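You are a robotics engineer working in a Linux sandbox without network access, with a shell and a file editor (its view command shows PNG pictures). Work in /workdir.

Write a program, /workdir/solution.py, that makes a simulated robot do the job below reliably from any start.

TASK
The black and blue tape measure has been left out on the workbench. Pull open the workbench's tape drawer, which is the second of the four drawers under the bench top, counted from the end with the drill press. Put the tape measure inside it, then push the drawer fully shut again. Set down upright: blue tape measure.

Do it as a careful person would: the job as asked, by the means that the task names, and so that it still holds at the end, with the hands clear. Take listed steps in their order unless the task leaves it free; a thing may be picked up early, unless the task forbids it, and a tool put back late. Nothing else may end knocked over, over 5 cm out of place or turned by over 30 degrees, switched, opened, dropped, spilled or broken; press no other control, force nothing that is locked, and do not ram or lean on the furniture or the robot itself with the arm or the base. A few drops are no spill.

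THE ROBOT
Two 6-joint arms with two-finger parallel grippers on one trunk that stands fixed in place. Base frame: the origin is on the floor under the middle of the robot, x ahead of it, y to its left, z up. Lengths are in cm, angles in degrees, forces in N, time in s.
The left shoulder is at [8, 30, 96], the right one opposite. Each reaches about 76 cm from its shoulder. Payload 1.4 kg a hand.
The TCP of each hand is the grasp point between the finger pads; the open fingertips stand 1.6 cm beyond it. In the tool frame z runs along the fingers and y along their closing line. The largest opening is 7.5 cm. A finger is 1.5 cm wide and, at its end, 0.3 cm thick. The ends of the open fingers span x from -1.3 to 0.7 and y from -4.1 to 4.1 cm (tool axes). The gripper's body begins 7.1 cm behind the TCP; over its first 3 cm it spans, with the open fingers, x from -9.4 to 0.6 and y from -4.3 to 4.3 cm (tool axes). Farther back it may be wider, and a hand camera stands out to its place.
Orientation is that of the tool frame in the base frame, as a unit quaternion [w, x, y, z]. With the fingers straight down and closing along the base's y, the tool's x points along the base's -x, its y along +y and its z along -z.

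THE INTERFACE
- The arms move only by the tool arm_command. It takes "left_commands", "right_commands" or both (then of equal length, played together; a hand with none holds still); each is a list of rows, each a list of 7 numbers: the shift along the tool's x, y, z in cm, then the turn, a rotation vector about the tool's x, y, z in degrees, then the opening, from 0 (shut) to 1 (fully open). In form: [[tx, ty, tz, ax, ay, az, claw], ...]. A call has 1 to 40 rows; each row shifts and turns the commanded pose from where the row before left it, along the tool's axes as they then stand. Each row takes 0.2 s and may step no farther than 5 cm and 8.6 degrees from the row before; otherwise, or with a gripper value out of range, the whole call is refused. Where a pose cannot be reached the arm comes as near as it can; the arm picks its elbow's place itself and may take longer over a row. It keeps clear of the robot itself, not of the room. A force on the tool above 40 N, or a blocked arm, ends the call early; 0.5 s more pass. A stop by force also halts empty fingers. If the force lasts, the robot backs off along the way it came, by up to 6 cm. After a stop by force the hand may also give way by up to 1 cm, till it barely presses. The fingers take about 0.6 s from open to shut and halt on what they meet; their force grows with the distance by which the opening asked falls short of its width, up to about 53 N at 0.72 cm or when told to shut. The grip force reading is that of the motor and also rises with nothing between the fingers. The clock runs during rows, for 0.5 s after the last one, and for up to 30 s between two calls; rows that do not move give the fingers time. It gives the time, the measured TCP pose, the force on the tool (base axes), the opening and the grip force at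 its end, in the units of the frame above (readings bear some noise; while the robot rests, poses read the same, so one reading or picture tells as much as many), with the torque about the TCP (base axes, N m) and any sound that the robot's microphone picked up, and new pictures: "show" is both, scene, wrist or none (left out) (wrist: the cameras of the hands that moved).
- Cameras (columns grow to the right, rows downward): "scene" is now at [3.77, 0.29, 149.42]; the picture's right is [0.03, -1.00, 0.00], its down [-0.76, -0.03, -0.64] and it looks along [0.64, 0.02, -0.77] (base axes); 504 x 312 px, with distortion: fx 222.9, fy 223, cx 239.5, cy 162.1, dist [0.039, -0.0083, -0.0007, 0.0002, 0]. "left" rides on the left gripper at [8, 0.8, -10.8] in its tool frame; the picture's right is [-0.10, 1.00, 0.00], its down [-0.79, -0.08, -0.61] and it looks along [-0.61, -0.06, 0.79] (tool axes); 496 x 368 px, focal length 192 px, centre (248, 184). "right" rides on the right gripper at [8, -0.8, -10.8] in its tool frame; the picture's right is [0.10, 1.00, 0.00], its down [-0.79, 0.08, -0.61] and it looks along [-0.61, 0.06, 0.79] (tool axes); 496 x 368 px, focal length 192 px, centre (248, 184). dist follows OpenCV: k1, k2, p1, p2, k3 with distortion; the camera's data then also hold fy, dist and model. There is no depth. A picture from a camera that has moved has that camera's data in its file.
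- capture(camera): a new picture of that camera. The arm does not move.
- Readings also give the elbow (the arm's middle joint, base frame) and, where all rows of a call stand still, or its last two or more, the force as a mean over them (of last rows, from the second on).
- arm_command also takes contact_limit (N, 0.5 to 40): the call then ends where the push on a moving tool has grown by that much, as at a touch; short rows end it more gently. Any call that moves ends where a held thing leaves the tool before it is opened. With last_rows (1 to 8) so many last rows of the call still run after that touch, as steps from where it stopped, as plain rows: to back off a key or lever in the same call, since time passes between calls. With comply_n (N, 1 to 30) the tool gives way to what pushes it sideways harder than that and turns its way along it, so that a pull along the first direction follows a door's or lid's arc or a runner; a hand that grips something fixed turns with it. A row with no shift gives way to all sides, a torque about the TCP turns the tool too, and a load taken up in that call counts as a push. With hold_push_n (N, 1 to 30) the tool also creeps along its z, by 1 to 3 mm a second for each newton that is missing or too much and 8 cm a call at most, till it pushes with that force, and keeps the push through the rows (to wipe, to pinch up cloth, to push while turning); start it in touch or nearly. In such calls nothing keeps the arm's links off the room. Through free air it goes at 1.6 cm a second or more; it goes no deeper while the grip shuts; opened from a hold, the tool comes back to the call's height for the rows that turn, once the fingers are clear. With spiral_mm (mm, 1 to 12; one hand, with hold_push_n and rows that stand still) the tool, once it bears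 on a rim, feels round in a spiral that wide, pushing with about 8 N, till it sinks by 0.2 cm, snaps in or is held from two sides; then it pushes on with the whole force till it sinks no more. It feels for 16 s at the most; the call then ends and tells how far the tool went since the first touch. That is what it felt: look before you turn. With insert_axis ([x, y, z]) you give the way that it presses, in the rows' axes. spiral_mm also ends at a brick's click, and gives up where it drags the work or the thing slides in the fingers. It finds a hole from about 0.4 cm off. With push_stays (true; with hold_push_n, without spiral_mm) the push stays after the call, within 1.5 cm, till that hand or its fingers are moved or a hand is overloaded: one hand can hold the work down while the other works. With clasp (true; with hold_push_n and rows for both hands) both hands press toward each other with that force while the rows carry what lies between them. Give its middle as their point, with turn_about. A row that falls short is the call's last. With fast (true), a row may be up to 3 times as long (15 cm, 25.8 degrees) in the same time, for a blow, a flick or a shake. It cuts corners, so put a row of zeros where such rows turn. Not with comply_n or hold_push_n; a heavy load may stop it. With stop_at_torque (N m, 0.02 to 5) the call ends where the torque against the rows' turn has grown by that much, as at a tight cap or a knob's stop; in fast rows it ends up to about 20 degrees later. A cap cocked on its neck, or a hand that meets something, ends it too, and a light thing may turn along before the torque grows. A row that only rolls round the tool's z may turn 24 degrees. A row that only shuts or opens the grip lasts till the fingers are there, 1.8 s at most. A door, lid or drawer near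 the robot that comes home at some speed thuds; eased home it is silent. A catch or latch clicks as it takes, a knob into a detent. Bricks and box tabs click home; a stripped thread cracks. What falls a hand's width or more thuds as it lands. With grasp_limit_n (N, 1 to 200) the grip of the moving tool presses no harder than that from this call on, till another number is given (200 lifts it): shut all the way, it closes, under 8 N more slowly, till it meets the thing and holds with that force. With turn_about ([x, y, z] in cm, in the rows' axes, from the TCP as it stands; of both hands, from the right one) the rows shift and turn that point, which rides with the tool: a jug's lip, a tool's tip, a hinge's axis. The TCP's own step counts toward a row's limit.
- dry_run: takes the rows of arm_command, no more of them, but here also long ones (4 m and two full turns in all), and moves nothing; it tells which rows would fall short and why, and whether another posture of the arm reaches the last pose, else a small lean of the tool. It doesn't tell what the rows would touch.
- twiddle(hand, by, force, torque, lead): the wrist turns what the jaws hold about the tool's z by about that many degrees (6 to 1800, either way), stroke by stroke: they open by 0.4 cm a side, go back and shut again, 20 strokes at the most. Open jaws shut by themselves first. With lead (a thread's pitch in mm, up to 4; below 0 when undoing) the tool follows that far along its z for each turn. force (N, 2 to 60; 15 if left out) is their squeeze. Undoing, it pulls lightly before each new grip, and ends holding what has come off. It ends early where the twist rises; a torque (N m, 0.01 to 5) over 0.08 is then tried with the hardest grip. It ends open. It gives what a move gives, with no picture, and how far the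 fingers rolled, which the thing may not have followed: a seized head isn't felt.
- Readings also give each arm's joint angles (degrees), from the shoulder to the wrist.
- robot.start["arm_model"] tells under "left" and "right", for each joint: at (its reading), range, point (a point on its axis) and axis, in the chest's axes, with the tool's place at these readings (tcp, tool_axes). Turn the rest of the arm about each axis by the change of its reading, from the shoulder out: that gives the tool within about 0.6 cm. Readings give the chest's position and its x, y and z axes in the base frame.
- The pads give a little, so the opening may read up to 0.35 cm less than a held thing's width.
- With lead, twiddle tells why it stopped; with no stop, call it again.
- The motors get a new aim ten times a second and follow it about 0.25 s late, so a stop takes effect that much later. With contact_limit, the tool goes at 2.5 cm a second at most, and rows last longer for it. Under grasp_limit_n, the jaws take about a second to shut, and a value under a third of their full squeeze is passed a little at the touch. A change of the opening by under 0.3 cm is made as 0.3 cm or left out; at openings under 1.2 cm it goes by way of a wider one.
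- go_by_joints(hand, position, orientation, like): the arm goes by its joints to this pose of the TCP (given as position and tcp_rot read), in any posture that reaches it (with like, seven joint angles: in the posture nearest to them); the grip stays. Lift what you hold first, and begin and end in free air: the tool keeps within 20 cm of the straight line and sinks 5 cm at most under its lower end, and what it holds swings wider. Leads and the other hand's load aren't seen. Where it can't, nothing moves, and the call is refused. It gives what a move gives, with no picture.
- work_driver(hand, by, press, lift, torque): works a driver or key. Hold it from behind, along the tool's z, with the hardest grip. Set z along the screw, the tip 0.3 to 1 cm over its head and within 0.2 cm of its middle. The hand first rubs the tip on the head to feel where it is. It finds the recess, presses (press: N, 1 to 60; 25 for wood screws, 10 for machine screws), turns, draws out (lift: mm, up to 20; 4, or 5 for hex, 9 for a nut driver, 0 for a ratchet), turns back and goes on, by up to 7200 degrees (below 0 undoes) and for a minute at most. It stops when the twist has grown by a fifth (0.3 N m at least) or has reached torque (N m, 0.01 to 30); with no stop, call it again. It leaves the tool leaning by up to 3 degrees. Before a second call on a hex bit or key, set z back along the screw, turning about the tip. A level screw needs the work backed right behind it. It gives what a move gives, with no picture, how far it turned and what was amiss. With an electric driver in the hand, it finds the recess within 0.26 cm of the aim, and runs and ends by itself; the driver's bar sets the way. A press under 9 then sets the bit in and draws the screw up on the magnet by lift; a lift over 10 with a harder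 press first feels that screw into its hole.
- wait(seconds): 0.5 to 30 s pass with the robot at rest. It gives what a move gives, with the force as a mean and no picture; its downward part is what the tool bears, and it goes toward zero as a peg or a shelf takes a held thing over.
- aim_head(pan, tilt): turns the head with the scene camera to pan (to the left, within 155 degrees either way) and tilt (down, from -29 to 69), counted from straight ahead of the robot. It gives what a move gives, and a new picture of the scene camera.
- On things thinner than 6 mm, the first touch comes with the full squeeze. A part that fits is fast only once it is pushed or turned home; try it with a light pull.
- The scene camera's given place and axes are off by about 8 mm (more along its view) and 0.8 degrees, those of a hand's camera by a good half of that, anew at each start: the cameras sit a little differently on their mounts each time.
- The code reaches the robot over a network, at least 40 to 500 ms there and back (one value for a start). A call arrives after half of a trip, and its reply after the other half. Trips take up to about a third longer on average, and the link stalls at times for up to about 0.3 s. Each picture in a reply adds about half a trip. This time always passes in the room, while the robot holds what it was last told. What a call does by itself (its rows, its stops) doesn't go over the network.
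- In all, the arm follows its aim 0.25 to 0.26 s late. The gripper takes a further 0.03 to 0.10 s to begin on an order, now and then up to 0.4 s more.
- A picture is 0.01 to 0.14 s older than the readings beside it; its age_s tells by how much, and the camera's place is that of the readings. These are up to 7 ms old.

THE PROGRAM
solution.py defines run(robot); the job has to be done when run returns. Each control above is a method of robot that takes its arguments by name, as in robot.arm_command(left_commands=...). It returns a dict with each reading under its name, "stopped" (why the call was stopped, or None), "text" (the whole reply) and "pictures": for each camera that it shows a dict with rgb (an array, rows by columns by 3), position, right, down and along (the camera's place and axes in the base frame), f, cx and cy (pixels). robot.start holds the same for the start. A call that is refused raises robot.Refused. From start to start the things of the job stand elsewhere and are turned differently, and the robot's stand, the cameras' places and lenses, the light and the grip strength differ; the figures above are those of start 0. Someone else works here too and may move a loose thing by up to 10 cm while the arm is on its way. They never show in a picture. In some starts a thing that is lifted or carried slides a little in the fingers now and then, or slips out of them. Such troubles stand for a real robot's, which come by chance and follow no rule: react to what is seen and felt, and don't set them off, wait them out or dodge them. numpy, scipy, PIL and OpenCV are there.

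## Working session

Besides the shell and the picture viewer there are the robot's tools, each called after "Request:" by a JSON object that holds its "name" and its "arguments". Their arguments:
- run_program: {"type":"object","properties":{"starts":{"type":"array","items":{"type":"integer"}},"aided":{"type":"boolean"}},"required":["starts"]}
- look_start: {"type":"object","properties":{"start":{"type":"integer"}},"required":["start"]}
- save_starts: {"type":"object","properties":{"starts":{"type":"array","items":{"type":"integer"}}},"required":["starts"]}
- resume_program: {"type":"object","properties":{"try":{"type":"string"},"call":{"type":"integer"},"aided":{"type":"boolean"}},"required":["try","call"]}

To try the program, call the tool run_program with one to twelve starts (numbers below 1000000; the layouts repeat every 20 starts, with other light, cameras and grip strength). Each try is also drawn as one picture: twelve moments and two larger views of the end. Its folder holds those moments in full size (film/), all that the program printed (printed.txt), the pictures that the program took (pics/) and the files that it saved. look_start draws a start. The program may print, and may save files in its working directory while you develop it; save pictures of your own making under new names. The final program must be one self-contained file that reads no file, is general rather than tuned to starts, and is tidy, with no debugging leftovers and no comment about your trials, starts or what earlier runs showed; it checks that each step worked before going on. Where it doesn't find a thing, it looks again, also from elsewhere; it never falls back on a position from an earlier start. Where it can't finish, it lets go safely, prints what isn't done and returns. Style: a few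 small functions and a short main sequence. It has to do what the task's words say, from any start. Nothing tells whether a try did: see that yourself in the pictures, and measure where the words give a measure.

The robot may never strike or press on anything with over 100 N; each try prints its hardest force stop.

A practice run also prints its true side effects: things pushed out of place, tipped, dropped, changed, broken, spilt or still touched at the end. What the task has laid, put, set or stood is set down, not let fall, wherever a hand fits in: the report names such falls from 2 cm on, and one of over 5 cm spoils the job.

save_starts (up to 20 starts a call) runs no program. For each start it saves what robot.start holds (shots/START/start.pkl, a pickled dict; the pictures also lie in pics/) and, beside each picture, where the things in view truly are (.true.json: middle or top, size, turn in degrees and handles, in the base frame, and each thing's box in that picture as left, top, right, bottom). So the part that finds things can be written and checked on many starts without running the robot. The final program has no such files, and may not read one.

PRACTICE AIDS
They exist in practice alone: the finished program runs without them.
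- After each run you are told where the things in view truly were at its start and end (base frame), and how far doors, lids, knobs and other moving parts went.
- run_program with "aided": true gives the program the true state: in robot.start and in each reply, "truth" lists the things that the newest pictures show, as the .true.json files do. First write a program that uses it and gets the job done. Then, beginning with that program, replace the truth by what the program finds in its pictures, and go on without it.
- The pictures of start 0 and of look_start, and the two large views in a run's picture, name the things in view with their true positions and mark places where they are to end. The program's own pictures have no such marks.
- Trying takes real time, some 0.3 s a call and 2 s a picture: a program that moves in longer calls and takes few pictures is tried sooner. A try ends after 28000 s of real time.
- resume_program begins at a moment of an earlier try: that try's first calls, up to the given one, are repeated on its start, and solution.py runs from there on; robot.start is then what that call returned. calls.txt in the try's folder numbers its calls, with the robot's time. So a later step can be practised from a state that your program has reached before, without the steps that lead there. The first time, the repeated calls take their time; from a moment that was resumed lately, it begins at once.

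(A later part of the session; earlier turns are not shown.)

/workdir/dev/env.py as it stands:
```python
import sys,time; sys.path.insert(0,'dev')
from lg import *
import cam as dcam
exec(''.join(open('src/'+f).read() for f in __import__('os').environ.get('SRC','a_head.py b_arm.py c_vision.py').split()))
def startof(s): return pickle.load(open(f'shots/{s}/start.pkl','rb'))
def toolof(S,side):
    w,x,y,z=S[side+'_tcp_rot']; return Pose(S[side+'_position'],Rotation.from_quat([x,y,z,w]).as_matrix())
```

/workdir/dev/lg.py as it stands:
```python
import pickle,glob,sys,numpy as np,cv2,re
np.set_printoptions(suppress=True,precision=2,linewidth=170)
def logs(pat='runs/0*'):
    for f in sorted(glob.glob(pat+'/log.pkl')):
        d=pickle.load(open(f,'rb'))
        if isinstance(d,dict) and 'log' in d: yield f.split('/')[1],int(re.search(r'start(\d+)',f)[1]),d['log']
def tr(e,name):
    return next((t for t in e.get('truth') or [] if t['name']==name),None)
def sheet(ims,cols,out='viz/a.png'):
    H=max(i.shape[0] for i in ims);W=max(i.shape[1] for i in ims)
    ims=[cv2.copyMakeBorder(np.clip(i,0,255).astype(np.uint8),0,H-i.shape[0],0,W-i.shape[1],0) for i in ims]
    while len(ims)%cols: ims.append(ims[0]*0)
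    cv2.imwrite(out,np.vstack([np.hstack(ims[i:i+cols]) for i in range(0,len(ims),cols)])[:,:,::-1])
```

View /workdir/viz/a.png

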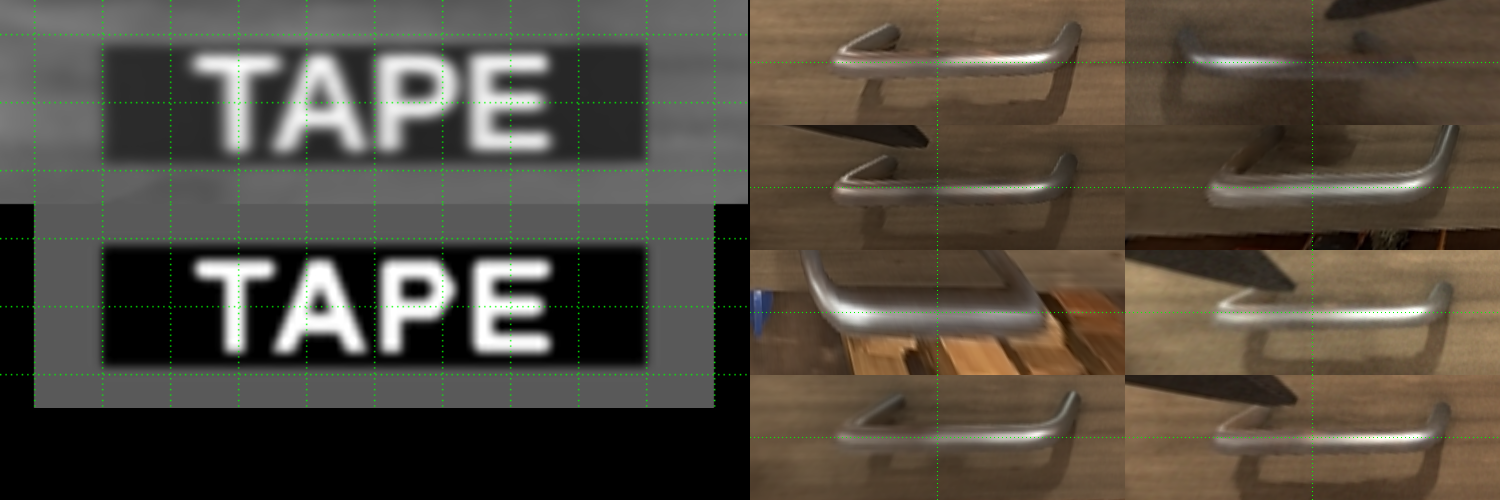

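```bash
cd /workdir && wc -l src/* dev/aided.py dev/env.py dev/lg.py dev/t11.py && cat src/a_head.py src/b_arm.py
```

```text
  133 src/a_head.py
  207 src/b_arm.py
  187 src/c_vision.py
  142 src/d_plan.py
  116 src/e_job.py
   36 dev/aided.py
    7 dev/env.py
   13 dev/lg.py
   52 dev/t11.py
  893 total
"""Open the workbench's tape drawer, stand the tape measure in it and shut it again.

Lengths are in cm, angles in degrees.  The bench frame has u along the bench front
towards the drill press, d into the bench and z up; its origin is on the floor under
the middle of the shut tape drawer's handle.
"""
from collections import namedtuple

import cv2
import numpy as np
from scipy.ndimage import gaussian_filter, map_coordinates
from scipy.optimize import least_squares, minimize
from scipy.spatial import cKDTree
from scipy.spatial.transform import Rotation

UP = np.array([0.0, 0.0, 1.0])

# The workbench and its drawers.
TOP_Z, TOP_UNDER_Z, EDGE_D, ENDS_U = 90.0, 85.5, 3.2, (-133.0, 85.5)
PITCH = 47.5
DRAWERS_U = PITCH * np.array([1.0, 0.0, -1.0, -2.0])    # from the drill press end
FRONT_D, FRONT_Z, FRONT_HALF = 3.5, (73.0, 85.2), 23.4
HANDLE_Z, HANDLE_HALF = 79.0, 4.8
LABEL_Z, LABEL_HALF, LABEL_OK = 82.8, np.array([4.0, 0.88]), 0.0
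LABEL_STROKES = ([(-2.5, 0.55), (-1.6, 0.55)], [(-2.05, 0.55), (-2.05, -0.7)],
                 [(-1.35, -0.7), (-0.8, 0.7), (-0.25, -0.7)], [(-1.1, -0.25), (-0.5, -0.25)],
                 [(0.25, -0.7), (0.25, 0.55), (0.85, 0.55), (1.05, 0.25), (0.85, -0.05), (0.25, -0.05)],
                 [(2.45, 0.55), (1.6, 0.55), (1.6, -0.55), (2.45, -0.55)], [(1.6, 0.0), (2.35, 0.0)])
FLOOR_Z, INNER_HALF, INNER_D = 75.4, 20.75, 6.4
PULL, BACK_OFF = 28.0, 7.0

# The tape measure: x towards its mouth, y across it, z up, from the middle of its box.
TAPE_HALF = np.array([3.6, 1.6, 3.35])

# The robot.
CHEST = np.array([[-7.0, 16.0], [-41.5, 41.5], [84.0, 89.0]])
FINGER = np.array([(-7.3, 0, -6), (-3.6, 0.05, -2.24), (-0.55, 0, 1.28), (0.13, 0.5, 1.57), (0.94, 0.46, -1.57),
                   (0.47, 2.07, -4.23), (0.2, 2.8, -5.9)])      # outline from the inner face round the tip
FULL_OPEN, TAPE_GAP, HANDLE_GAP = 7.5, 6.6, 4.2


class Trouble(Exception):
    """A step did not work."""


# ---------------------------------------------------------------- geometry

def turn(vectors):
    """Rotation matrices of rotation vectors in degrees."""
    flat = np.array(vectors, float).reshape(-1, 3)
    return Rotation.from_rotvec(flat, degrees=True).as_matrix().reshape(np.shape(vectors) + (3,))


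def rotvec(matrix):
    return Rotation.from_matrix(np.array(matrix)).as_rotvec(degrees=True)


def yawed(angle):
    return turn(np.multiply.outer(angle, UP))


def bearing(vector):
    return np.degrees(np.arctan2(vector[..., 1], vector[..., 0]))


def wrapped(angle):
    return (angle + 180.0) % 360.0 - 180.0


def dot(a, b):
    return np.sum(a * b, axis=-1)


def grid(*axes):
    """All combinations of the given values, as points along the last axis."""
    return np.stack(np.meshgrid(*axes, indexing="ij"), axis=-1).astype(float)


def box_distance(points, box):
    """Distance of points from a box given as low and high bounds; negative inside."""
    out = np.maximum(box[:, 0] - points, points - box[:, 1])
    return np.linalg.norm(np.maximum(out, 0), axis=-1) + np.minimum(out.max(axis=-1), 0)


class Pose:
    """A place p with axes R, or an array of them."""

    def __init__(self, p, R):
        p, R = np.asarray(p, float), np.asarray(R, float)
        shape = np.broadcast_shapes(p.shape[:-1], R.shape[:-2])
        self.p, self.R = np.broadcast_to(p, shape + (3,)), np.broadcast_to(R, shape + (3, 3))

    def __matmul__(self, other):
        return Pose(self.p + (self.R @ other.p[..., None])[..., 0], self.R @ other.R)

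    def __getitem__(self, index):
        return Pose(self.p[index], self.R[index])

    def inverse(self):
        back = np.swapaxes(self.R, -1, -2)
        return Pose(-(back @ self.p[..., None])[..., 0], back)

    def outer(self, points):
        """Points given in this frame, in the surrounding frame."""
        points = np.asarray(points, float)
        if self.p.ndim == 1:
            return points @ self.R.T + self.p
        return points @ np.swapaxes(self.R, -1, -2) + self.p[..., None, :]

    def inner(self, points):
        return (np.asarray(points, float) - self.p) @ self.R

    def shifted(self, by):
        return Pose(self.p + by, self.R)

    def backed(self, distance):
        """The pose drawn back along its own z."""
        return self.shifted(-np.asarray(distance)[..., None] * self.R[..., 2])


def between(a, b, shares):
    """Poses at these shares of the straight way from a to b."""
    t = shares[:, None]
    return Pose(a.p + t * (b.p - a.p), a.R @ turn(t * rotvec(a.R.T @ b.R)))


FINGERS_DOWN = np.diag([-1.0, 1.0, -1.0])


def leaning(heading, tilt):
    """Tool axes with the fingers swung up from straight down towards the heading."""
    return yawed(heading) @ turn(np.multiply.outer(tilt, [0.0, -1.0, 0.0])) @ FINGERS_DOWN


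# ---------------------------------------------------------------- arms

class Arm:
    """One arm: its kinematics, its newest readings and its moves.

    A posture is (swing, elevations of upper arm, forearm and wrist link, wrist yaw, roll).
    """

    def __init__(self, robot, side):
        self.robot, self.side, self.reading = robot, side, robot.start
        self.gap = robot.start[side + "_opening"]
        model = robot.start["arm_model"][side]
        chest = np.array(robot.start["chest position"])
        base, shoulder, _, elbow, wrist, yaw_point, roll_point = np.array(model["point"]) + chest
        tool = Pose(model["tcp"] + chest, Rotation.from_matrix(np.transpose(model["tool_axes"])).as_matrix())
        hub = roll_point + tool.R[:, 2] * dot(yaw_point - roll_point, tool.R[:, 2])
        self.base = np.array([base[0], base[1], shoulder[2]])
        self.links = np.linalg.norm([shoulder - self.base, elbow - shoulder, wrist - elbow, hub - wrist], axis=1)
        self.hub = tool.inner(hub)
        joints = [0, 1, 3, 4, 5, 6]
        room = np.array(model["range"])[joints] - np.array(model["at"])[joints, None]
        self.limits = room + self.bends(self.solve(tool)[0])[:, None]
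        self.limits[[0, 4, 5]] = np.outer([100.0, *np.ptp(room[4:], axis=1) / 2], [-1, 1])
        outward = np.sign(base[1])
        self.rest = Pose([30.0, 38.0 * outward, 108.0], leaning(20.0 * outward, 22.0))

    @staticmethod
    def bends(posture):
        swing, upper, fore, wrist, yaw, roll = np.moveaxis(posture, -1, 0)
        return np.stack([swing, -upper, upper - fore, fore - wrist, yaw, roll], axis=-1)

    def solve(self, pose):
        """The posture for a tool pose, and how far the arm could still stretch."""
        offset, upper, fore, wrist = self.links
        hub = pose.p + pose.R @ self.hub - self.base
        swing = bearing(hub)
        local = np.swapaxes(yawed(swing), -1, -2) @ pose.R
        ahead, aside, above = np.moveaxis(local[..., 2], -1, 0)
        dip, yaw = np.arctan2(above, ahead), np.arcsin(np.clip(aside, -1, 1))
        dip = np.where(dip > np.pi / 2, dip - 2 * np.pi, dip)
        hinge = np.stack([-np.sin(dip), 0 * dip, np.cos(dip)], axis=-1)
        roll = np.arctan2(dot(hinge, local[..., 1]), -dot(hinge, local[..., 0]))
        x = np.hypot(hub[..., 0], hub[..., 1]) - offset - wrist * np.cos(dip)
        z = hub[..., 2] - wrist * np.sin(dip)
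        span = np.hypot(x, z)
        rise = np.arccos(np.clip((upper**2 + span**2 - fore**2) / (2 * upper * span), -1, 1))
        drop = np.arccos(np.clip((fore**2 + span**2 - upper**2) / (2 * fore * span), -1, 1))
        chord = np.arctan2(z, x)
        angles = np.degrees([chord + rise, chord - drop, dip, yaw, roll])
        return np.stack([swing, *angles], axis=-1), upper + fore - span

    def unfold(self, posture):
        """The tool pose of a posture, and points along the forearm and wrist."""
        swing, upper, fore, wrist, yaw, roll = np.moveaxis(posture, -1, 0)

        def along(elevation):
            a, e = np.radians(swing), np.radians(elevation)
            return np.stack([np.cos(a) * np.cos(e), np.sin(a) * np.cos(e), np.sin(e)], axis=-1)

        elbow = self.base + self.links[0] * along(0 * swing) + self.links[1] * along(upper)
        knuckle = elbow + self.links[2] * along(fore)
        hub = knuckle + self.links[3] * along(wrist)
        R = leaning(swing, wrist + 90) @ turn(np.multiply.outer(yaw, [-1.0, 0, 0])) @ yawed(roll)
        points = [elbow, (2 * elbow + knuckle) / 3, (elbow + 2 * knuckle) / 3, knuckle, hub + 6 * along(wrist + 90)]
        return Pose(hub - R @ self.hub, R), np.stack(points, axis=-2)

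    def ease(self, pose):
        """Degrees left to the nearest joint limit; a nearly stretched arm counts as one."""
        posture, stretch = self.solve(pose)
        bends = self.bends(posture)
        room = np.minimum(bends - self.limits[:, 0], self.limits[:, 1] - bends)
        return np.minimum(room.min(axis=-1), 8.0 * stretch)

    def eased(self, pose, swing, draw=0.0):
        """The pose, as far as reach demands, with the fingers swung outwards and drawn in."""
        share = np.linspace(0, 1, 7).reshape((-1,) + (1,) * pose.p.ndim)
        radial = yawed(bearing(pose.p - self.base))
        options = Pose(pose.p - share * draw * radial[..., 0], turn(-share * swing * radial[..., 1]) @ pose.R)
        best = np.argmax(np.minimum(self.ease(options), 16.0) - share[..., 0], axis=0)
        return options[(best, *np.indices(best.shape))]

    def balls(self, poses, gap):
        """Centres and radii of balls that cover hand and forearm at these tool poses."""
        hand, forearm = hand_balls(gap), self.unfold(self.solve(poses)[0])[1]
        centres = np.concatenate([poses.outer(hand[:, :3]), forearm], axis=-2)
        return centres, np.concatenate([hand[:, 3], np.full(forearm.shape[-2], 4.0)])

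    @property
    def pose(self):
        w, x, y, z = self.reading[self.side + "_tcp_rot"]
        return Pose(self.reading[self.side + "_position"], Rotation.from_quat([x, y, z, w]).as_matrix())

    @property
    def opening(self):
        return self.reading[self.side + "_opening"]

    @property
    def force(self):
        return np.array(self.reading.get(self.side + "_mean force", self.reading[self.side + "_contact_force"]))

    def send(self, steps, **options):
        """Play steps (shift and turn); tells whether all of them ran."""
        rows = [[*map(float, step), min(1.0, self.gap / FULL_OPEN)] for step in steps]
        for first in range(0, len(rows), 40):
            options[self.side + "_commands"] = rows[first:first + 40]
            self.reading = self.robot.arm_command(**options)
            if self.reading["stopped"]:
                print(f"{self.side} arm stopped: {self.reading['stopped']}")
                return False
        return True

    def follow(self, poses, pace=3.0, **options):
        """Move through the poses, by at most `pace` cm a row."""
        steps, last = [], self.pose
        for goal in poses:
            whole = last.inverse() @ goal
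            count = max(np.linalg.norm(whole.p) / pace, np.linalg.norm(rotvec(whole.R)) / min(8.0, 4 * pace))
            for pose in between(last, goal, np.linspace(0, 1, int(count) + 2)[1:]):
                step = last.inverse() @ pose
                steps.append([*step.p, *rotvec(step.R)])
                last = pose
        return self.send(steps, **options)

    def go(self, goal, pace=3.0, within=None):
        """Move straight to the goal; with `within`, make up for the soft joints' lag."""
        arrived = self.follow([goal], pace)
        for _ in range(3 if within else 0):
            if not arrived or np.linalg.norm(goal.p - self.pose.p) < within:
                break
            arrived = self.follow([goal], 1.0)
        return arrived

    def nudge(self, shift, pace=1.0):
        """Shift the arm's aim and let it come to rest."""
        count = int(np.linalg.norm(shift) / pace) + 1
        return self.send([[*(shift @ self.pose.R / count), 0, 0, 0]] * count + [np.zeros(6)] * 3)

    def grip(self, gap, **options):
        self.gap = gap
        return self.send([np.zeros(6)] * 3, **options)

    def look(self):
        return Camera(self.robot.capture(camera=self.side)["pictures"][self.side])

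    def travel(self, goal, room):
        """Swing to the goal through free air, drawing the arm in on the way if need be."""
        t = np.linspace(0, 1, 25)[:, None]
        start, end = self.solve(self.pose)[0], self.solve(goal)[0]
        direct = start + t * (end - start)
        inward = (self.solve(self.rest)[0] - direct) * [0, 1, 1, 1, 0, 0] * np.sin(np.pi * t)
        ways = self.unfold(direct + np.linspace(0, 1, 6)[:, None, None] * inward)[0]
        clear = np.minimum(room.clearance(self, ways, max(self.gap, self.opening)), 4.0)
        best = np.argmax(clear.mean(axis=1) + clear.min(axis=1) - 0.02 * np.arange(6))
        if clear[best].min() < min(0.5, clear[best, 0], clear[best, -1]) - 0.2:
            raise Trouble(f"the {self.side} arm has no free way")
        stride = int(np.clip(60 / np.abs(end - start).max().clip(1), 1, 6))
        self.follow([*ways[best][stride:-1:stride], goal])
        if np.linalg.norm(self.pose.p - goal.p) > 4.0:
            raise Trouble(f"the {self.side} arm did not get to its goal")


def hand_balls(gap):
    """Balls (x, y, z, radius; tool frame) that cover the hand."""
    balls = [(7.5, 0, -10.8, 1.8), (3.5, 0, -10.8, 1.0)] + [(-4.4, 0, z, 3.0) for z in (-10, -14, -17)]
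    for side in (-1, 1):
        balls += [(0, side * (gap / 2 + 0.2), 1.1, 0.5), (-0.6, side * (gap / 2 + 0.5), -1.2, 1.3)]
        balls += [(x, side * (gap / 2 + 1.2), -5.2, 1.4) for x in (-0.5, -3, -5.5, -8.3)]
        balls += [(x, side * 3.0, -7.5, 1.6) for x in (-0.8, -4.4, -8)]
    return np.array(balls, float)


class Room:
    """What the arms must keep clear of: the bench, the drawer and loose things."""

    def __init__(self, bench):
        self.bench, self.pulled, self.clutter = bench, 0.0, {}

    def boxes(self):
        front, (low, rim) = FRONT_D - self.pulled, FRONT_Z
        boxes = [(*ENDS_U, EDGE_D, 80, low, TOP_Z),
                 (*ENDS_U, 38, 80, TOP_Z, 150),                       # appliances along the wall
                 (PITCH, ENDS_U[1], 18, 80, TOP_Z, 170),              # drill press
                 (-FRONT_HALF, FRONT_HALF, front, INNER_D - self.pulled, low, rim),
                 (-FRONT_HALF + 1, -INNER_HALF, front, INNER_D, low, rim),
                 (INNER_HALF, FRONT_HALF - 1, front, INNER_D, low, rim)]
        return np.array(boxes).reshape(-1, 3, 2)

    def distance(self, points, solid=True):
        """Distance of points (base frame) from the furniture, if solid, and from loose things."""
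        local = self.bench.inner(points)
        least = np.full(local.shape[:-1], 99.0)
        for box in self.boxes() if solid else ():
            least = np.minimum(least, box_distance(local, box))
        for tops in self.clutter.values():
            near = local[..., 2] < tops[:, 2].max(initial=0) + 8
            if near.any():
                flat, index = cKDTree(tops[:, :2]).query(local[near][:, :2])
                above = np.maximum(local[near][:, 2] - tops[index, 2], 0)
                least[near] = np.minimum(least[near], np.hypot(flat, above))
        return least

    def clearance(self, arm, poses, gap):
        """Least distance of the hand and forearm from anything, for each tool pose."""
        centres, radii = arm.balls(poses, gap)
        return (np.minimum(self.distance(centres), box_distance(centres, CHEST)) - radii).min(axis=-1)
```

```bash
cd /workdir && cat src/c_vision.py src/d_plan.py
```

```text
# ---------------------------------------------------------------- pictures

class Camera:
    """A picture, its colour tones and the place it was taken from."""

    def __init__(self, picture):
        axes = np.transpose([picture["right"], picture["down"], picture["along"]])
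        self.pose = Pose(picture["position"], Rotation.from_matrix(axes).as_matrix())
        self.focal = np.array([picture["f"], picture.get("fy", picture["f"])])
        self.centre = np.array([picture["cx"], picture["cy"]]) - 0.5
        self.dist = np.array(picture.get("dist", np.zeros(5)), float)
        red, green, blue = np.moveaxis(blurred(np.asarray(picture["rgb"], np.float32), 0.7), -1, 0)
        self.light, self.red, self.green = (red + green + blue) / 3, red - blue, green - (red + blue) / 2
        self.warmth = self.red / (red + blue + 12)
        self.free = np.ones_like(red)       # 0 where the hand hides the room

    def project(self, points):
        x, y, z = np.moveaxis(self.pose.inner(points), -1, 0)
        x, y = np.array([x, y]) / np.maximum(z, 0.01)
        if self.dist.any():
            k1, k2, p1, p2, k3 = self.dist
            r = np.minimum(x * x + y * y, 3.0)
            gain = 1 + r * (k1 + r * (k2 + r * k3)) + 2 * (p1 * y + p2 * x)
            x, y = x * gain + p2 * r, y * gain + p1 * r
        return np.clip(np.stack([x, y], axis=-1) * self.focal + self.centre, -999, 2999).astype(np.float32)

    def sample(self, image, points):
        """Values of an image where the points show in it; 0 beyond its border."""
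        pixels = self.project(points)
        values = cv2.remap(image, pixels.reshape(-1, pixels.shape[-2], 2), None, cv2.INTER_LINEAR)
        return values.reshape(pixels.shape[:-1] + image.shape[2:])

    def hide(self, outline, margin):
        corners = [self.project(outline).round().astype(np.int32)]
        cv2.fillPoly(self.free, corners, 0)
        cv2.polylines(self.free, corners, True, 0, 2 * margin + 1)


def blurred(image, sigma):
    return cv2.GaussianBlur(image, (0, 0), sigma)


def points(*axes):
    return grid(*axes).reshape(-1, len(axes))


def climb(score, start, spread, rounds=20):
    """The highest score near the start and its parameters, by a narrowing random search."""
    random = np.random.default_rng(0)
    mean, shape = np.array(start, float), np.diag(np.square(spread))
    for _ in range(rounds):
        trials = random.multivariate_normal(mean, shape, 64)
        steps = trials[np.argsort(-score(trials))[:10]] - mean
        mean, shape = mean + steps.mean(axis=0), (shape + steps.T @ steps / len(steps)) / 2
    return score(mean[None])[0], mean


def refine(score, pose, spread, rounds=20, doubt=np.inf):
    """Climb by shifting a pose and turning it about the base's axes; `doubt` holds it back."""
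    def moved(by):
        return Pose(pose.p + by[..., :3], turn(by[..., 3:]) @ pose.R)

    value, best = climb(lambda by: score(moved(by)) - np.sum((by / doubt) ** 2, axis=-1), np.zeros(6), spread, rounds)
    return value, moved(best)


def finger_outline(gap):
    """The outline of fingers and gripper as the hand's camera sees it, in the tool frame."""
    finger = FINGER + [0, gap / 2, 0]
    return np.vstack([finger, [[0, 7, -12], [0, -7, -12]], finger[::-1] * [1, -1, 1]])


def mount_error(views):
    """How far the hand's camera sits from its given place, judged by the open fingers' edges.

    The views are cameras placed in the tool frame.
    """
    corners = FINGER + [0, FULL_OPEN / 2, 0]
    edges = np.vstack([np.linspace(corners[i], corners[i + 1], 9) for i in (1, 1, 3, 4)])
    outward = np.repeat([[0, -1.0, 0], [0, 1.0, 0]], 18, axis=0)
    edges, outward = np.vstack([edges, edges * [1, -1, 1]]), np.vstack([outward, -outward])
    tones = [view.warmth + 0.12 * np.log(view.light + 7) for view in views]

    def contrast(errors):
        seen = edges - errors[:, None]
        return np.mean([np.tanh((view.sample(tone, seen + by * outward) - view.sample(tone, seen - by * outward)) / 0.2)
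                        for view, tone in zip(views, tones) for by in (0.1, 0.25)], axis=(0, 2))

    errors = points(*[np.linspace(-1.5, 1.5, 11)] * 3)
    value, error = climb(contrast, errors[np.argmax(contrast(errors))], [0.2] * 3)
    return error if value > 0.25 else np.zeros(3)


# ---------------------------------------------------------------- finding the drawer

def front_seen(camera, benches, u):
    """For bench poses and places u along them: how much an orange top shows over dull fronts."""
    orange = (1 + np.tanh((camera.warmth - 0.36) / 0.05)) / 2
    dull = (1 - orange) * (1 + np.tanh((camera.warmth - 0.15) / 0.03)) / 2 * (camera.light < 140)
    rows = (orange, EDGE_D + 6, TOP_Z), (orange, EDGE_D, TOP_Z - 1), (dull, FRONT_D, 81), (dull, FRONT_D, 77)
    return np.prod([camera.sample(image, benches.outer(points(u, [d], [z]))) for image, d, z in rows], axis=0)


def drawers_seen(camera, benches):
    """For bench poses: how well the seams, labels, handles and the top's edge show in place."""
    shade = np.log(camera.light + 5)
    dark = np.clip(blurred(shade, 2.5) - shade, -0.2, 0.2) / 0.2
    grey = np.clip(blurred(camera.warmth, 3) - camera.warmth, -0.08, 0.08) / 0.08
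    across = np.add.outer(DRAWERS_U[:3], np.linspace(-3.5, 3.5, 8)).ravel()
    along = np.linspace(-60, 60, 41)
    marks = ((dark, 1.5, points(DRAWERS_U[:3] - PITCH / 2, [FRONT_D], np.linspace(75, 84, 7))),
             (grey, 1.0, points(across, [FRONT_D], [LABEL_Z])),
             (grey, 1.0, points(across, [0], [HANDLE_Z])),
             (grey, 0.5, points(along, [EDGE_D], [TOP_UNDER_Z - 1.5])),
             (grey, -0.5, points(along, [EDGE_D], [TOP_UNDER_Z + 1.5])))
    return sum(weight * camera.sample(image, benches.outer(where)).mean(axis=-1) for image, weight, where in marks)


def drill_press_seen(camera, benches):
    """For bench poses: how much of the drill press's blue foot shows at their first end."""
    foot = points(np.linspace(54, 70, 5), np.linspace(26, 34, 3), [TOP_Z + 2])
    return camera.sample(np.float32(camera.warmth < 0), benches.outer(foot)).mean(axis=-1)


def bench_guesses(cameras):
    """Poses of the bench in these pictures, likeliest first; they differ by whole drawers."""
    def placed(heading, u, d):
        axes = yawed(heading - 90.0)
        return Pose(np.asarray(u)[..., None] * axes[..., 0] + np.asarray(d)[..., None] * axes[..., 1], axes)

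    heading, d = points(np.arange(-90, 91, 2), np.arange(25, 85, 1.5)).T
    lines = placed(heading, 0, d)
    length = np.max([front_seen(camera, lines, np.arange(-120, 121, 4)) for camera in cameras], axis=0).sum(axis=-1)
    if length.max() < 12:
        return []
    best = np.argmax(length)
    near = placed(*(points(np.arange(-3, 3.1, 0.75), np.arange(0, PITCH, 0.7), np.arange(-3, 3.1, 0.6))
                    + [heading[best], -PITCH / 2, d[best]]).T)
    bench = near[np.argmax(sum(drawers_seen(camera, near) for camera in cameras))]
    benches = bench.shifted(np.outer(PITCH * np.arange(-2, 3), bench.R[:, 0]))
    fronts = np.max([front_seen(camera, benches, np.arange(-118, 76, 2)) for camera in cameras], axis=0)
    press = np.max([drill_press_seen(camera, benches) for camera in cameras], axis=0)
    return [benches[i] for i in np.argsort(-fronts.mean(axis=-1) - 0.3 * press)]


def label_pattern():
    """The tape drawer's label, white letters on black on the wood, and its points on the front."""
    scale = 100
    picture = np.full((320, 1000), 0.35, np.float32)

    def pixels(line):
        return np.int32(np.round(np.array(line) * [scale, -scale] + [500, 160]))

    cv2.rectangle(picture, *map(tuple, pixels([-LABEL_HALF, LABEL_HALF]).tolist()), 0.0, -1)
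    letters = np.zeros_like(picture)
    cv2.polylines(letters, [pixels(stroke) for stroke in LABEL_STROKES], False, 1.0, 27)
    picture = cv2.resize(blurred(picture + letters * (np.abs(np.arange(320) - 160) < 68)[:, None], 5), (100, 32),
                         interpolation=cv2.INTER_AREA)
    z, u = np.moveaxis(grid((15.5 - np.arange(32)) / 10, (np.arange(100) - 49.5) / 10), -1, 0)
    return picture, np.stack([u, 0 * u, z], axis=-1)


def find_handle(camera, room):
    """The middle of the tape drawer's handle, from the label above it; None if that does not show."""
    pattern, plate = label_pattern()
    label = room.bench @ Pose([0, FRONT_D - room.pulled, LABEL_Z], np.eye(3))
    shade = np.sqrt(camera.light)

    def likeness(labels):
        where = labels.outer(plate.reshape(-1, 3))
        weight, seen = camera.sample(camera.free, where), camera.sample(shade, where)
        total = weight.sum(axis=-1, keepdims=True) + 1
        a, b = (x - np.sum(weight * x, axis=-1, keepdims=True) / total for x in (seen, pattern.ravel()))
        match = dot(weight * a, b) / np.sqrt(dot(weight * a, a) * dot(weight * b, b) + 1)
        return match * np.minimum(weight.mean(axis=-1) / 0.7, 1)

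    field = label.outer(np.roll(grid(np.arange(9, -9, -0.1), np.arange(-12, 12, 0.1), [0])[:, :, 0], -1, axis=-1))
    starts = []
    for depth in np.arange(-4, 4.1, 1.0):
        moved = field + depth * label.R[:, 1]
        match = cv2.matchTemplate(camera.sample(shade, moved), pattern[5:-5, 16:-16], cv2.TM_CCOEFF_NORMED)
        row, column = np.unravel_index(np.argmax(match), match.shape)
        starts.append(moved[row + 11, column + 34])
    starts = Pose(starts, label.R)
    value, label = refine(likeness, starts[np.argmax(likeness(starts))], [0.4] * 3 + [2.0] * 3, 26, [np.inf] * 3 + [40] * 3)
    return label.outer([0, -FRONT_D, HANDLE_Z - LABEL_Z]) if value > LABEL_OK else None

# ---------------------------------------------------------------- planning

Plan = namedtuple("Plan", "score arm pick grip goal")


def plan_handle(arms, room):
    """The arm, the tool pose on the shut drawer's handle, and how far to pull."""
    bench = room.bench
    corners = bench.outer([[-FRONT_HALF, FRONT_D, 0], [FRONT_HALF, FRONT_D, 0]])
    farthest = min(PULL, (corners[:, 0].min() - CHEST[0, 1] - 3.5) / max(bench.R[0, 1], 0.1))
    pulls = np.linspace(0, farthest, 29)
    tilt, roll = grid(np.arange(25, 61, 5), [-90, 90]).reshape(-1, 2).T
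    holds = bench @ Pose([0, 0, HANDLE_Z], leaning(90.0, tilt) @ yawed(roll))
    along = holds[:, None].shifted(-pulls[:, None] * bench.R[:, 1])
    options = []
    for arm in arms:
        free = np.ones(along.p.shape[:2], bool)
        for poses in (along, along.shifted(-3.0 * bench.R[:, 1]), along.backed(BACK_OFF)):
            centres, radii = arm.balls(poses, HANDLE_GAP)
            free &= (arm.ease(poses) > 3.0) & ((box_distance(centres, CHEST) - radii).min(axis=-1) > 1.5)
        count = np.cumprod(free, axis=1).sum(axis=1)
        score = count + 0.1 * tilt + 0.2 * np.minimum(arm.ease(along).min(axis=1), 15.0)
        options += [(score[i], arm, holds[i], pulls[count[i] - 1]) for i in np.flatnonzero(count > 15)]
    if not options:
        raise Trouble("the drawer's handle is out of reach")
    return max(options, key=lambda option: option[0])[1:]


def tape_grips():
    """Grips across the flat sides, in the tape measure's frame.

    Gives the tool pose once the fingers have shut, slightly askew poses to come in
    with (shutting squares the tape measure up), and a drawback for each of those.
    """
    heading, tilt, height = grid([0, 180], np.arange(-28, 66, 4), [0.6, 1.6]).reshape(-1, 3).T
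    held = Pose(np.column_stack([0 * height - 0.3, 0 * height, height]), leaning(heading, tilt))
    skews = grid([-8, -4, 0, 4, 8], [0], [-12, 0, 12]).reshape(-1, 3)
    askew = Pose(held.p[:, None], turn(skews) @ held.R[:, None])
    drawback = 0.02 * np.abs(tilt - 24) + 0.04 * np.maximum(tilt - 44, 0) + 0.4 * height
    return held, askew, drawback[:, None] + np.abs(skews) @ [0.06, 0, 0.05]


def way_in(arm, tool):
    """The poses from which the hand looks before it takes the tape measure: far, then near."""
    return arm.eased(tool.backed(11.0), 30.0), arm.eased(tool.backed(5.0), 12.0)


def rate_picks(arm, room, tools, ground):
    """How well the arm can come in to each tool pose and lift from it; -99 where it cannot."""
    far, near = way_in(arm, tools)
    lifted = arm.eased(tools.shifted(2.5 * UP), 6.0, 2.0)
    ease = np.min([arm.ease(pose) + slack for pose, slack in ((tools, 0), (far, 4), (near, 4), (lifted, 4))], axis=0)
    balls = hand_balls(TAPE_GAP)
    clear = (tools.outer(balls[:, :3])[..., 2] - balls[:, 3]).min(axis=-1) - ground
    usable = (ease > 4.0) & (clear > 1.0)
    for pose in (tools, near, far):
        clear[usable] = np.minimum(clear[usable], room.clearance(arm, pose[usable], TAPE_GAP))
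    return np.where(usable, 0.1 * np.minimum(ease, 18.0) + np.clip(clear, -1.0, 2.2), -99.0)


def standing(room, u, d, z):
    """Upright poses of the tape measure over a grid of the bench frame, at all headings."""
    spots = grid(u, d, np.arange(-180, 180, 15)).reshape(-1, 3)
    places = np.column_stack([spots[:, :2], np.full(len(spots), z + TAPE_HALF[2])])
    return room.bench @ Pose(places, yawed(spots[:, 2]))


def tape_clearance(room, tapes, solid=True):
    balls = tapes.outer([[x, 0, 1.0] for x in (-2, 0, 2)])
    return room.distance(balls, solid).min(axis=-1) - 2.0


def carry_way(arm, room, grip, tape, goal):
    """Tool poses that lead low over bench and drawer to above the goal, or None."""
    for lift in (2.5, 6.5):
        level = TOP_Z + TAPE_HALF[2] + lift
        start, end = (pose.shifted((level - pose.p[2]) * UP) for pose in (tape, goal))
        way = between(start, end, np.linspace(0, 1, 9))
        u, d, z = room.bench.inner(way.p).T
        u = np.where(d < EDGE_D + 3, np.clip(u, 3 - INNER_HALF, INNER_HALF - 3), u)
        way = Pose(room.bench.outer(np.column_stack([u, d, z])), way.R)
        tools = arm.eased(way @ grip, 10.0, 2.5)
        low_clear = room.distance(way.p[2:] - TAPE_HALF[2] * UP, solid=False).min()
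        if arm.ease(tools).min() > 4.0 and (lift > 3 or low_clear > 3.5):
            return tools
    return None


def plan_set_down(arm, room, grip, tape, goals, worth):
    """The best of the goals that the arm can bring the tape measure to with this grip."""
    tools = goals @ grip
    ease = arm.ease(tools)
    usable = np.flatnonzero((ease > 4.0) & (worth > -50))
    if not len(usable):
        return None
    clear = room.clearance(arm, tools[usable], TAPE_GAP - 0.6)
    twist = np.abs(wrapped(bearing(goals.R[usable, :, 0]) - bearing(tape.R[:, 0])))
    score = worth[usable] + np.minimum(clear, 4.5) + 0.08 * np.minimum(ease[usable], 15.0) - 0.005 * twist
    order = np.argsort(-score)
    for index in order[clear[order] > 1.5][:40:3]:
        if carry_way(arm, room, grip, tape, goals[usable[index]]):
            return Plan(score[index], arm, None, grip, goals[usable[index]])
    return None


def drawer_goals(room):
    goals = standing(room, np.arange(-16, 17, 2.0), np.arange(INNER_D + 5 - room.pulled, -2, 2.0), FLOOR_Z)
    clear = tape_clearance(room, goals)
    return goals, np.where(clear > 2.0, np.minimum(clear, 4.5), -99.0)


def bench_goals(room, arm, tape):
    """Free spots of the bench top from which the arm can take the tape measure steeply."""
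    goals = standing(room, np.arange(-30, 31, 3.0), np.arange(EDGE_D + 6, 25, 3.0), TOP_Z)
    clear = tape_clearance(room, goals, solid=False)
    regrip = goals @ Pose([0, 0, 0], leaning(np.array([[0.0], [180.0]]), 32.0))
    ease = arm.ease(regrip).max(axis=0)
    worth = np.minimum(clear, 5.0) + 0.1 * np.minimum(ease, 15.0) - 0.08 * np.linalg.norm(goals.p - tape.p, axis=1)
    return goals, np.where((clear > 2.5) & (ease > 8.0), worth, -99.0)


def plan_move(arms, room, tape):
    """A grip and a goal in the drawer or, failing that, at a handier spot on the bench."""
    held, askew, drawback = tape_grips()
    ground = tape.p[2] - TAPE_HALF[2]
    ratings = [(arm, rate_picks(arm, room, tape @ askew, ground) - drawback) for arm in arms]
    for choose in (lambda arm: drawer_goals(room), lambda arm: bench_goals(room, arm, tape)):
        plans = []
        for arm, table in ratings:
            rating, skew = table.max(axis=1), table.argmax(axis=1)
            best = [i for i in np.argsort(-rating)[:14] if rating[i] > -50]
            goals = choose(arm) if best else None
            for i in best:
                squared = tape @ askew[i, skew[i]] @ held[i].inverse()
                plan = plan_set_down(arm, room, held[i], squared, *goals)
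                if plan:
                    plans.append(plan._replace(score=plan.score + 2 * rating[i], pick=askew[i, skew[i]]))
        if plans:
            return max(plans, key=lambda plan: plan.score)
    raise Trouble("the tape measure cannot be reached")
```

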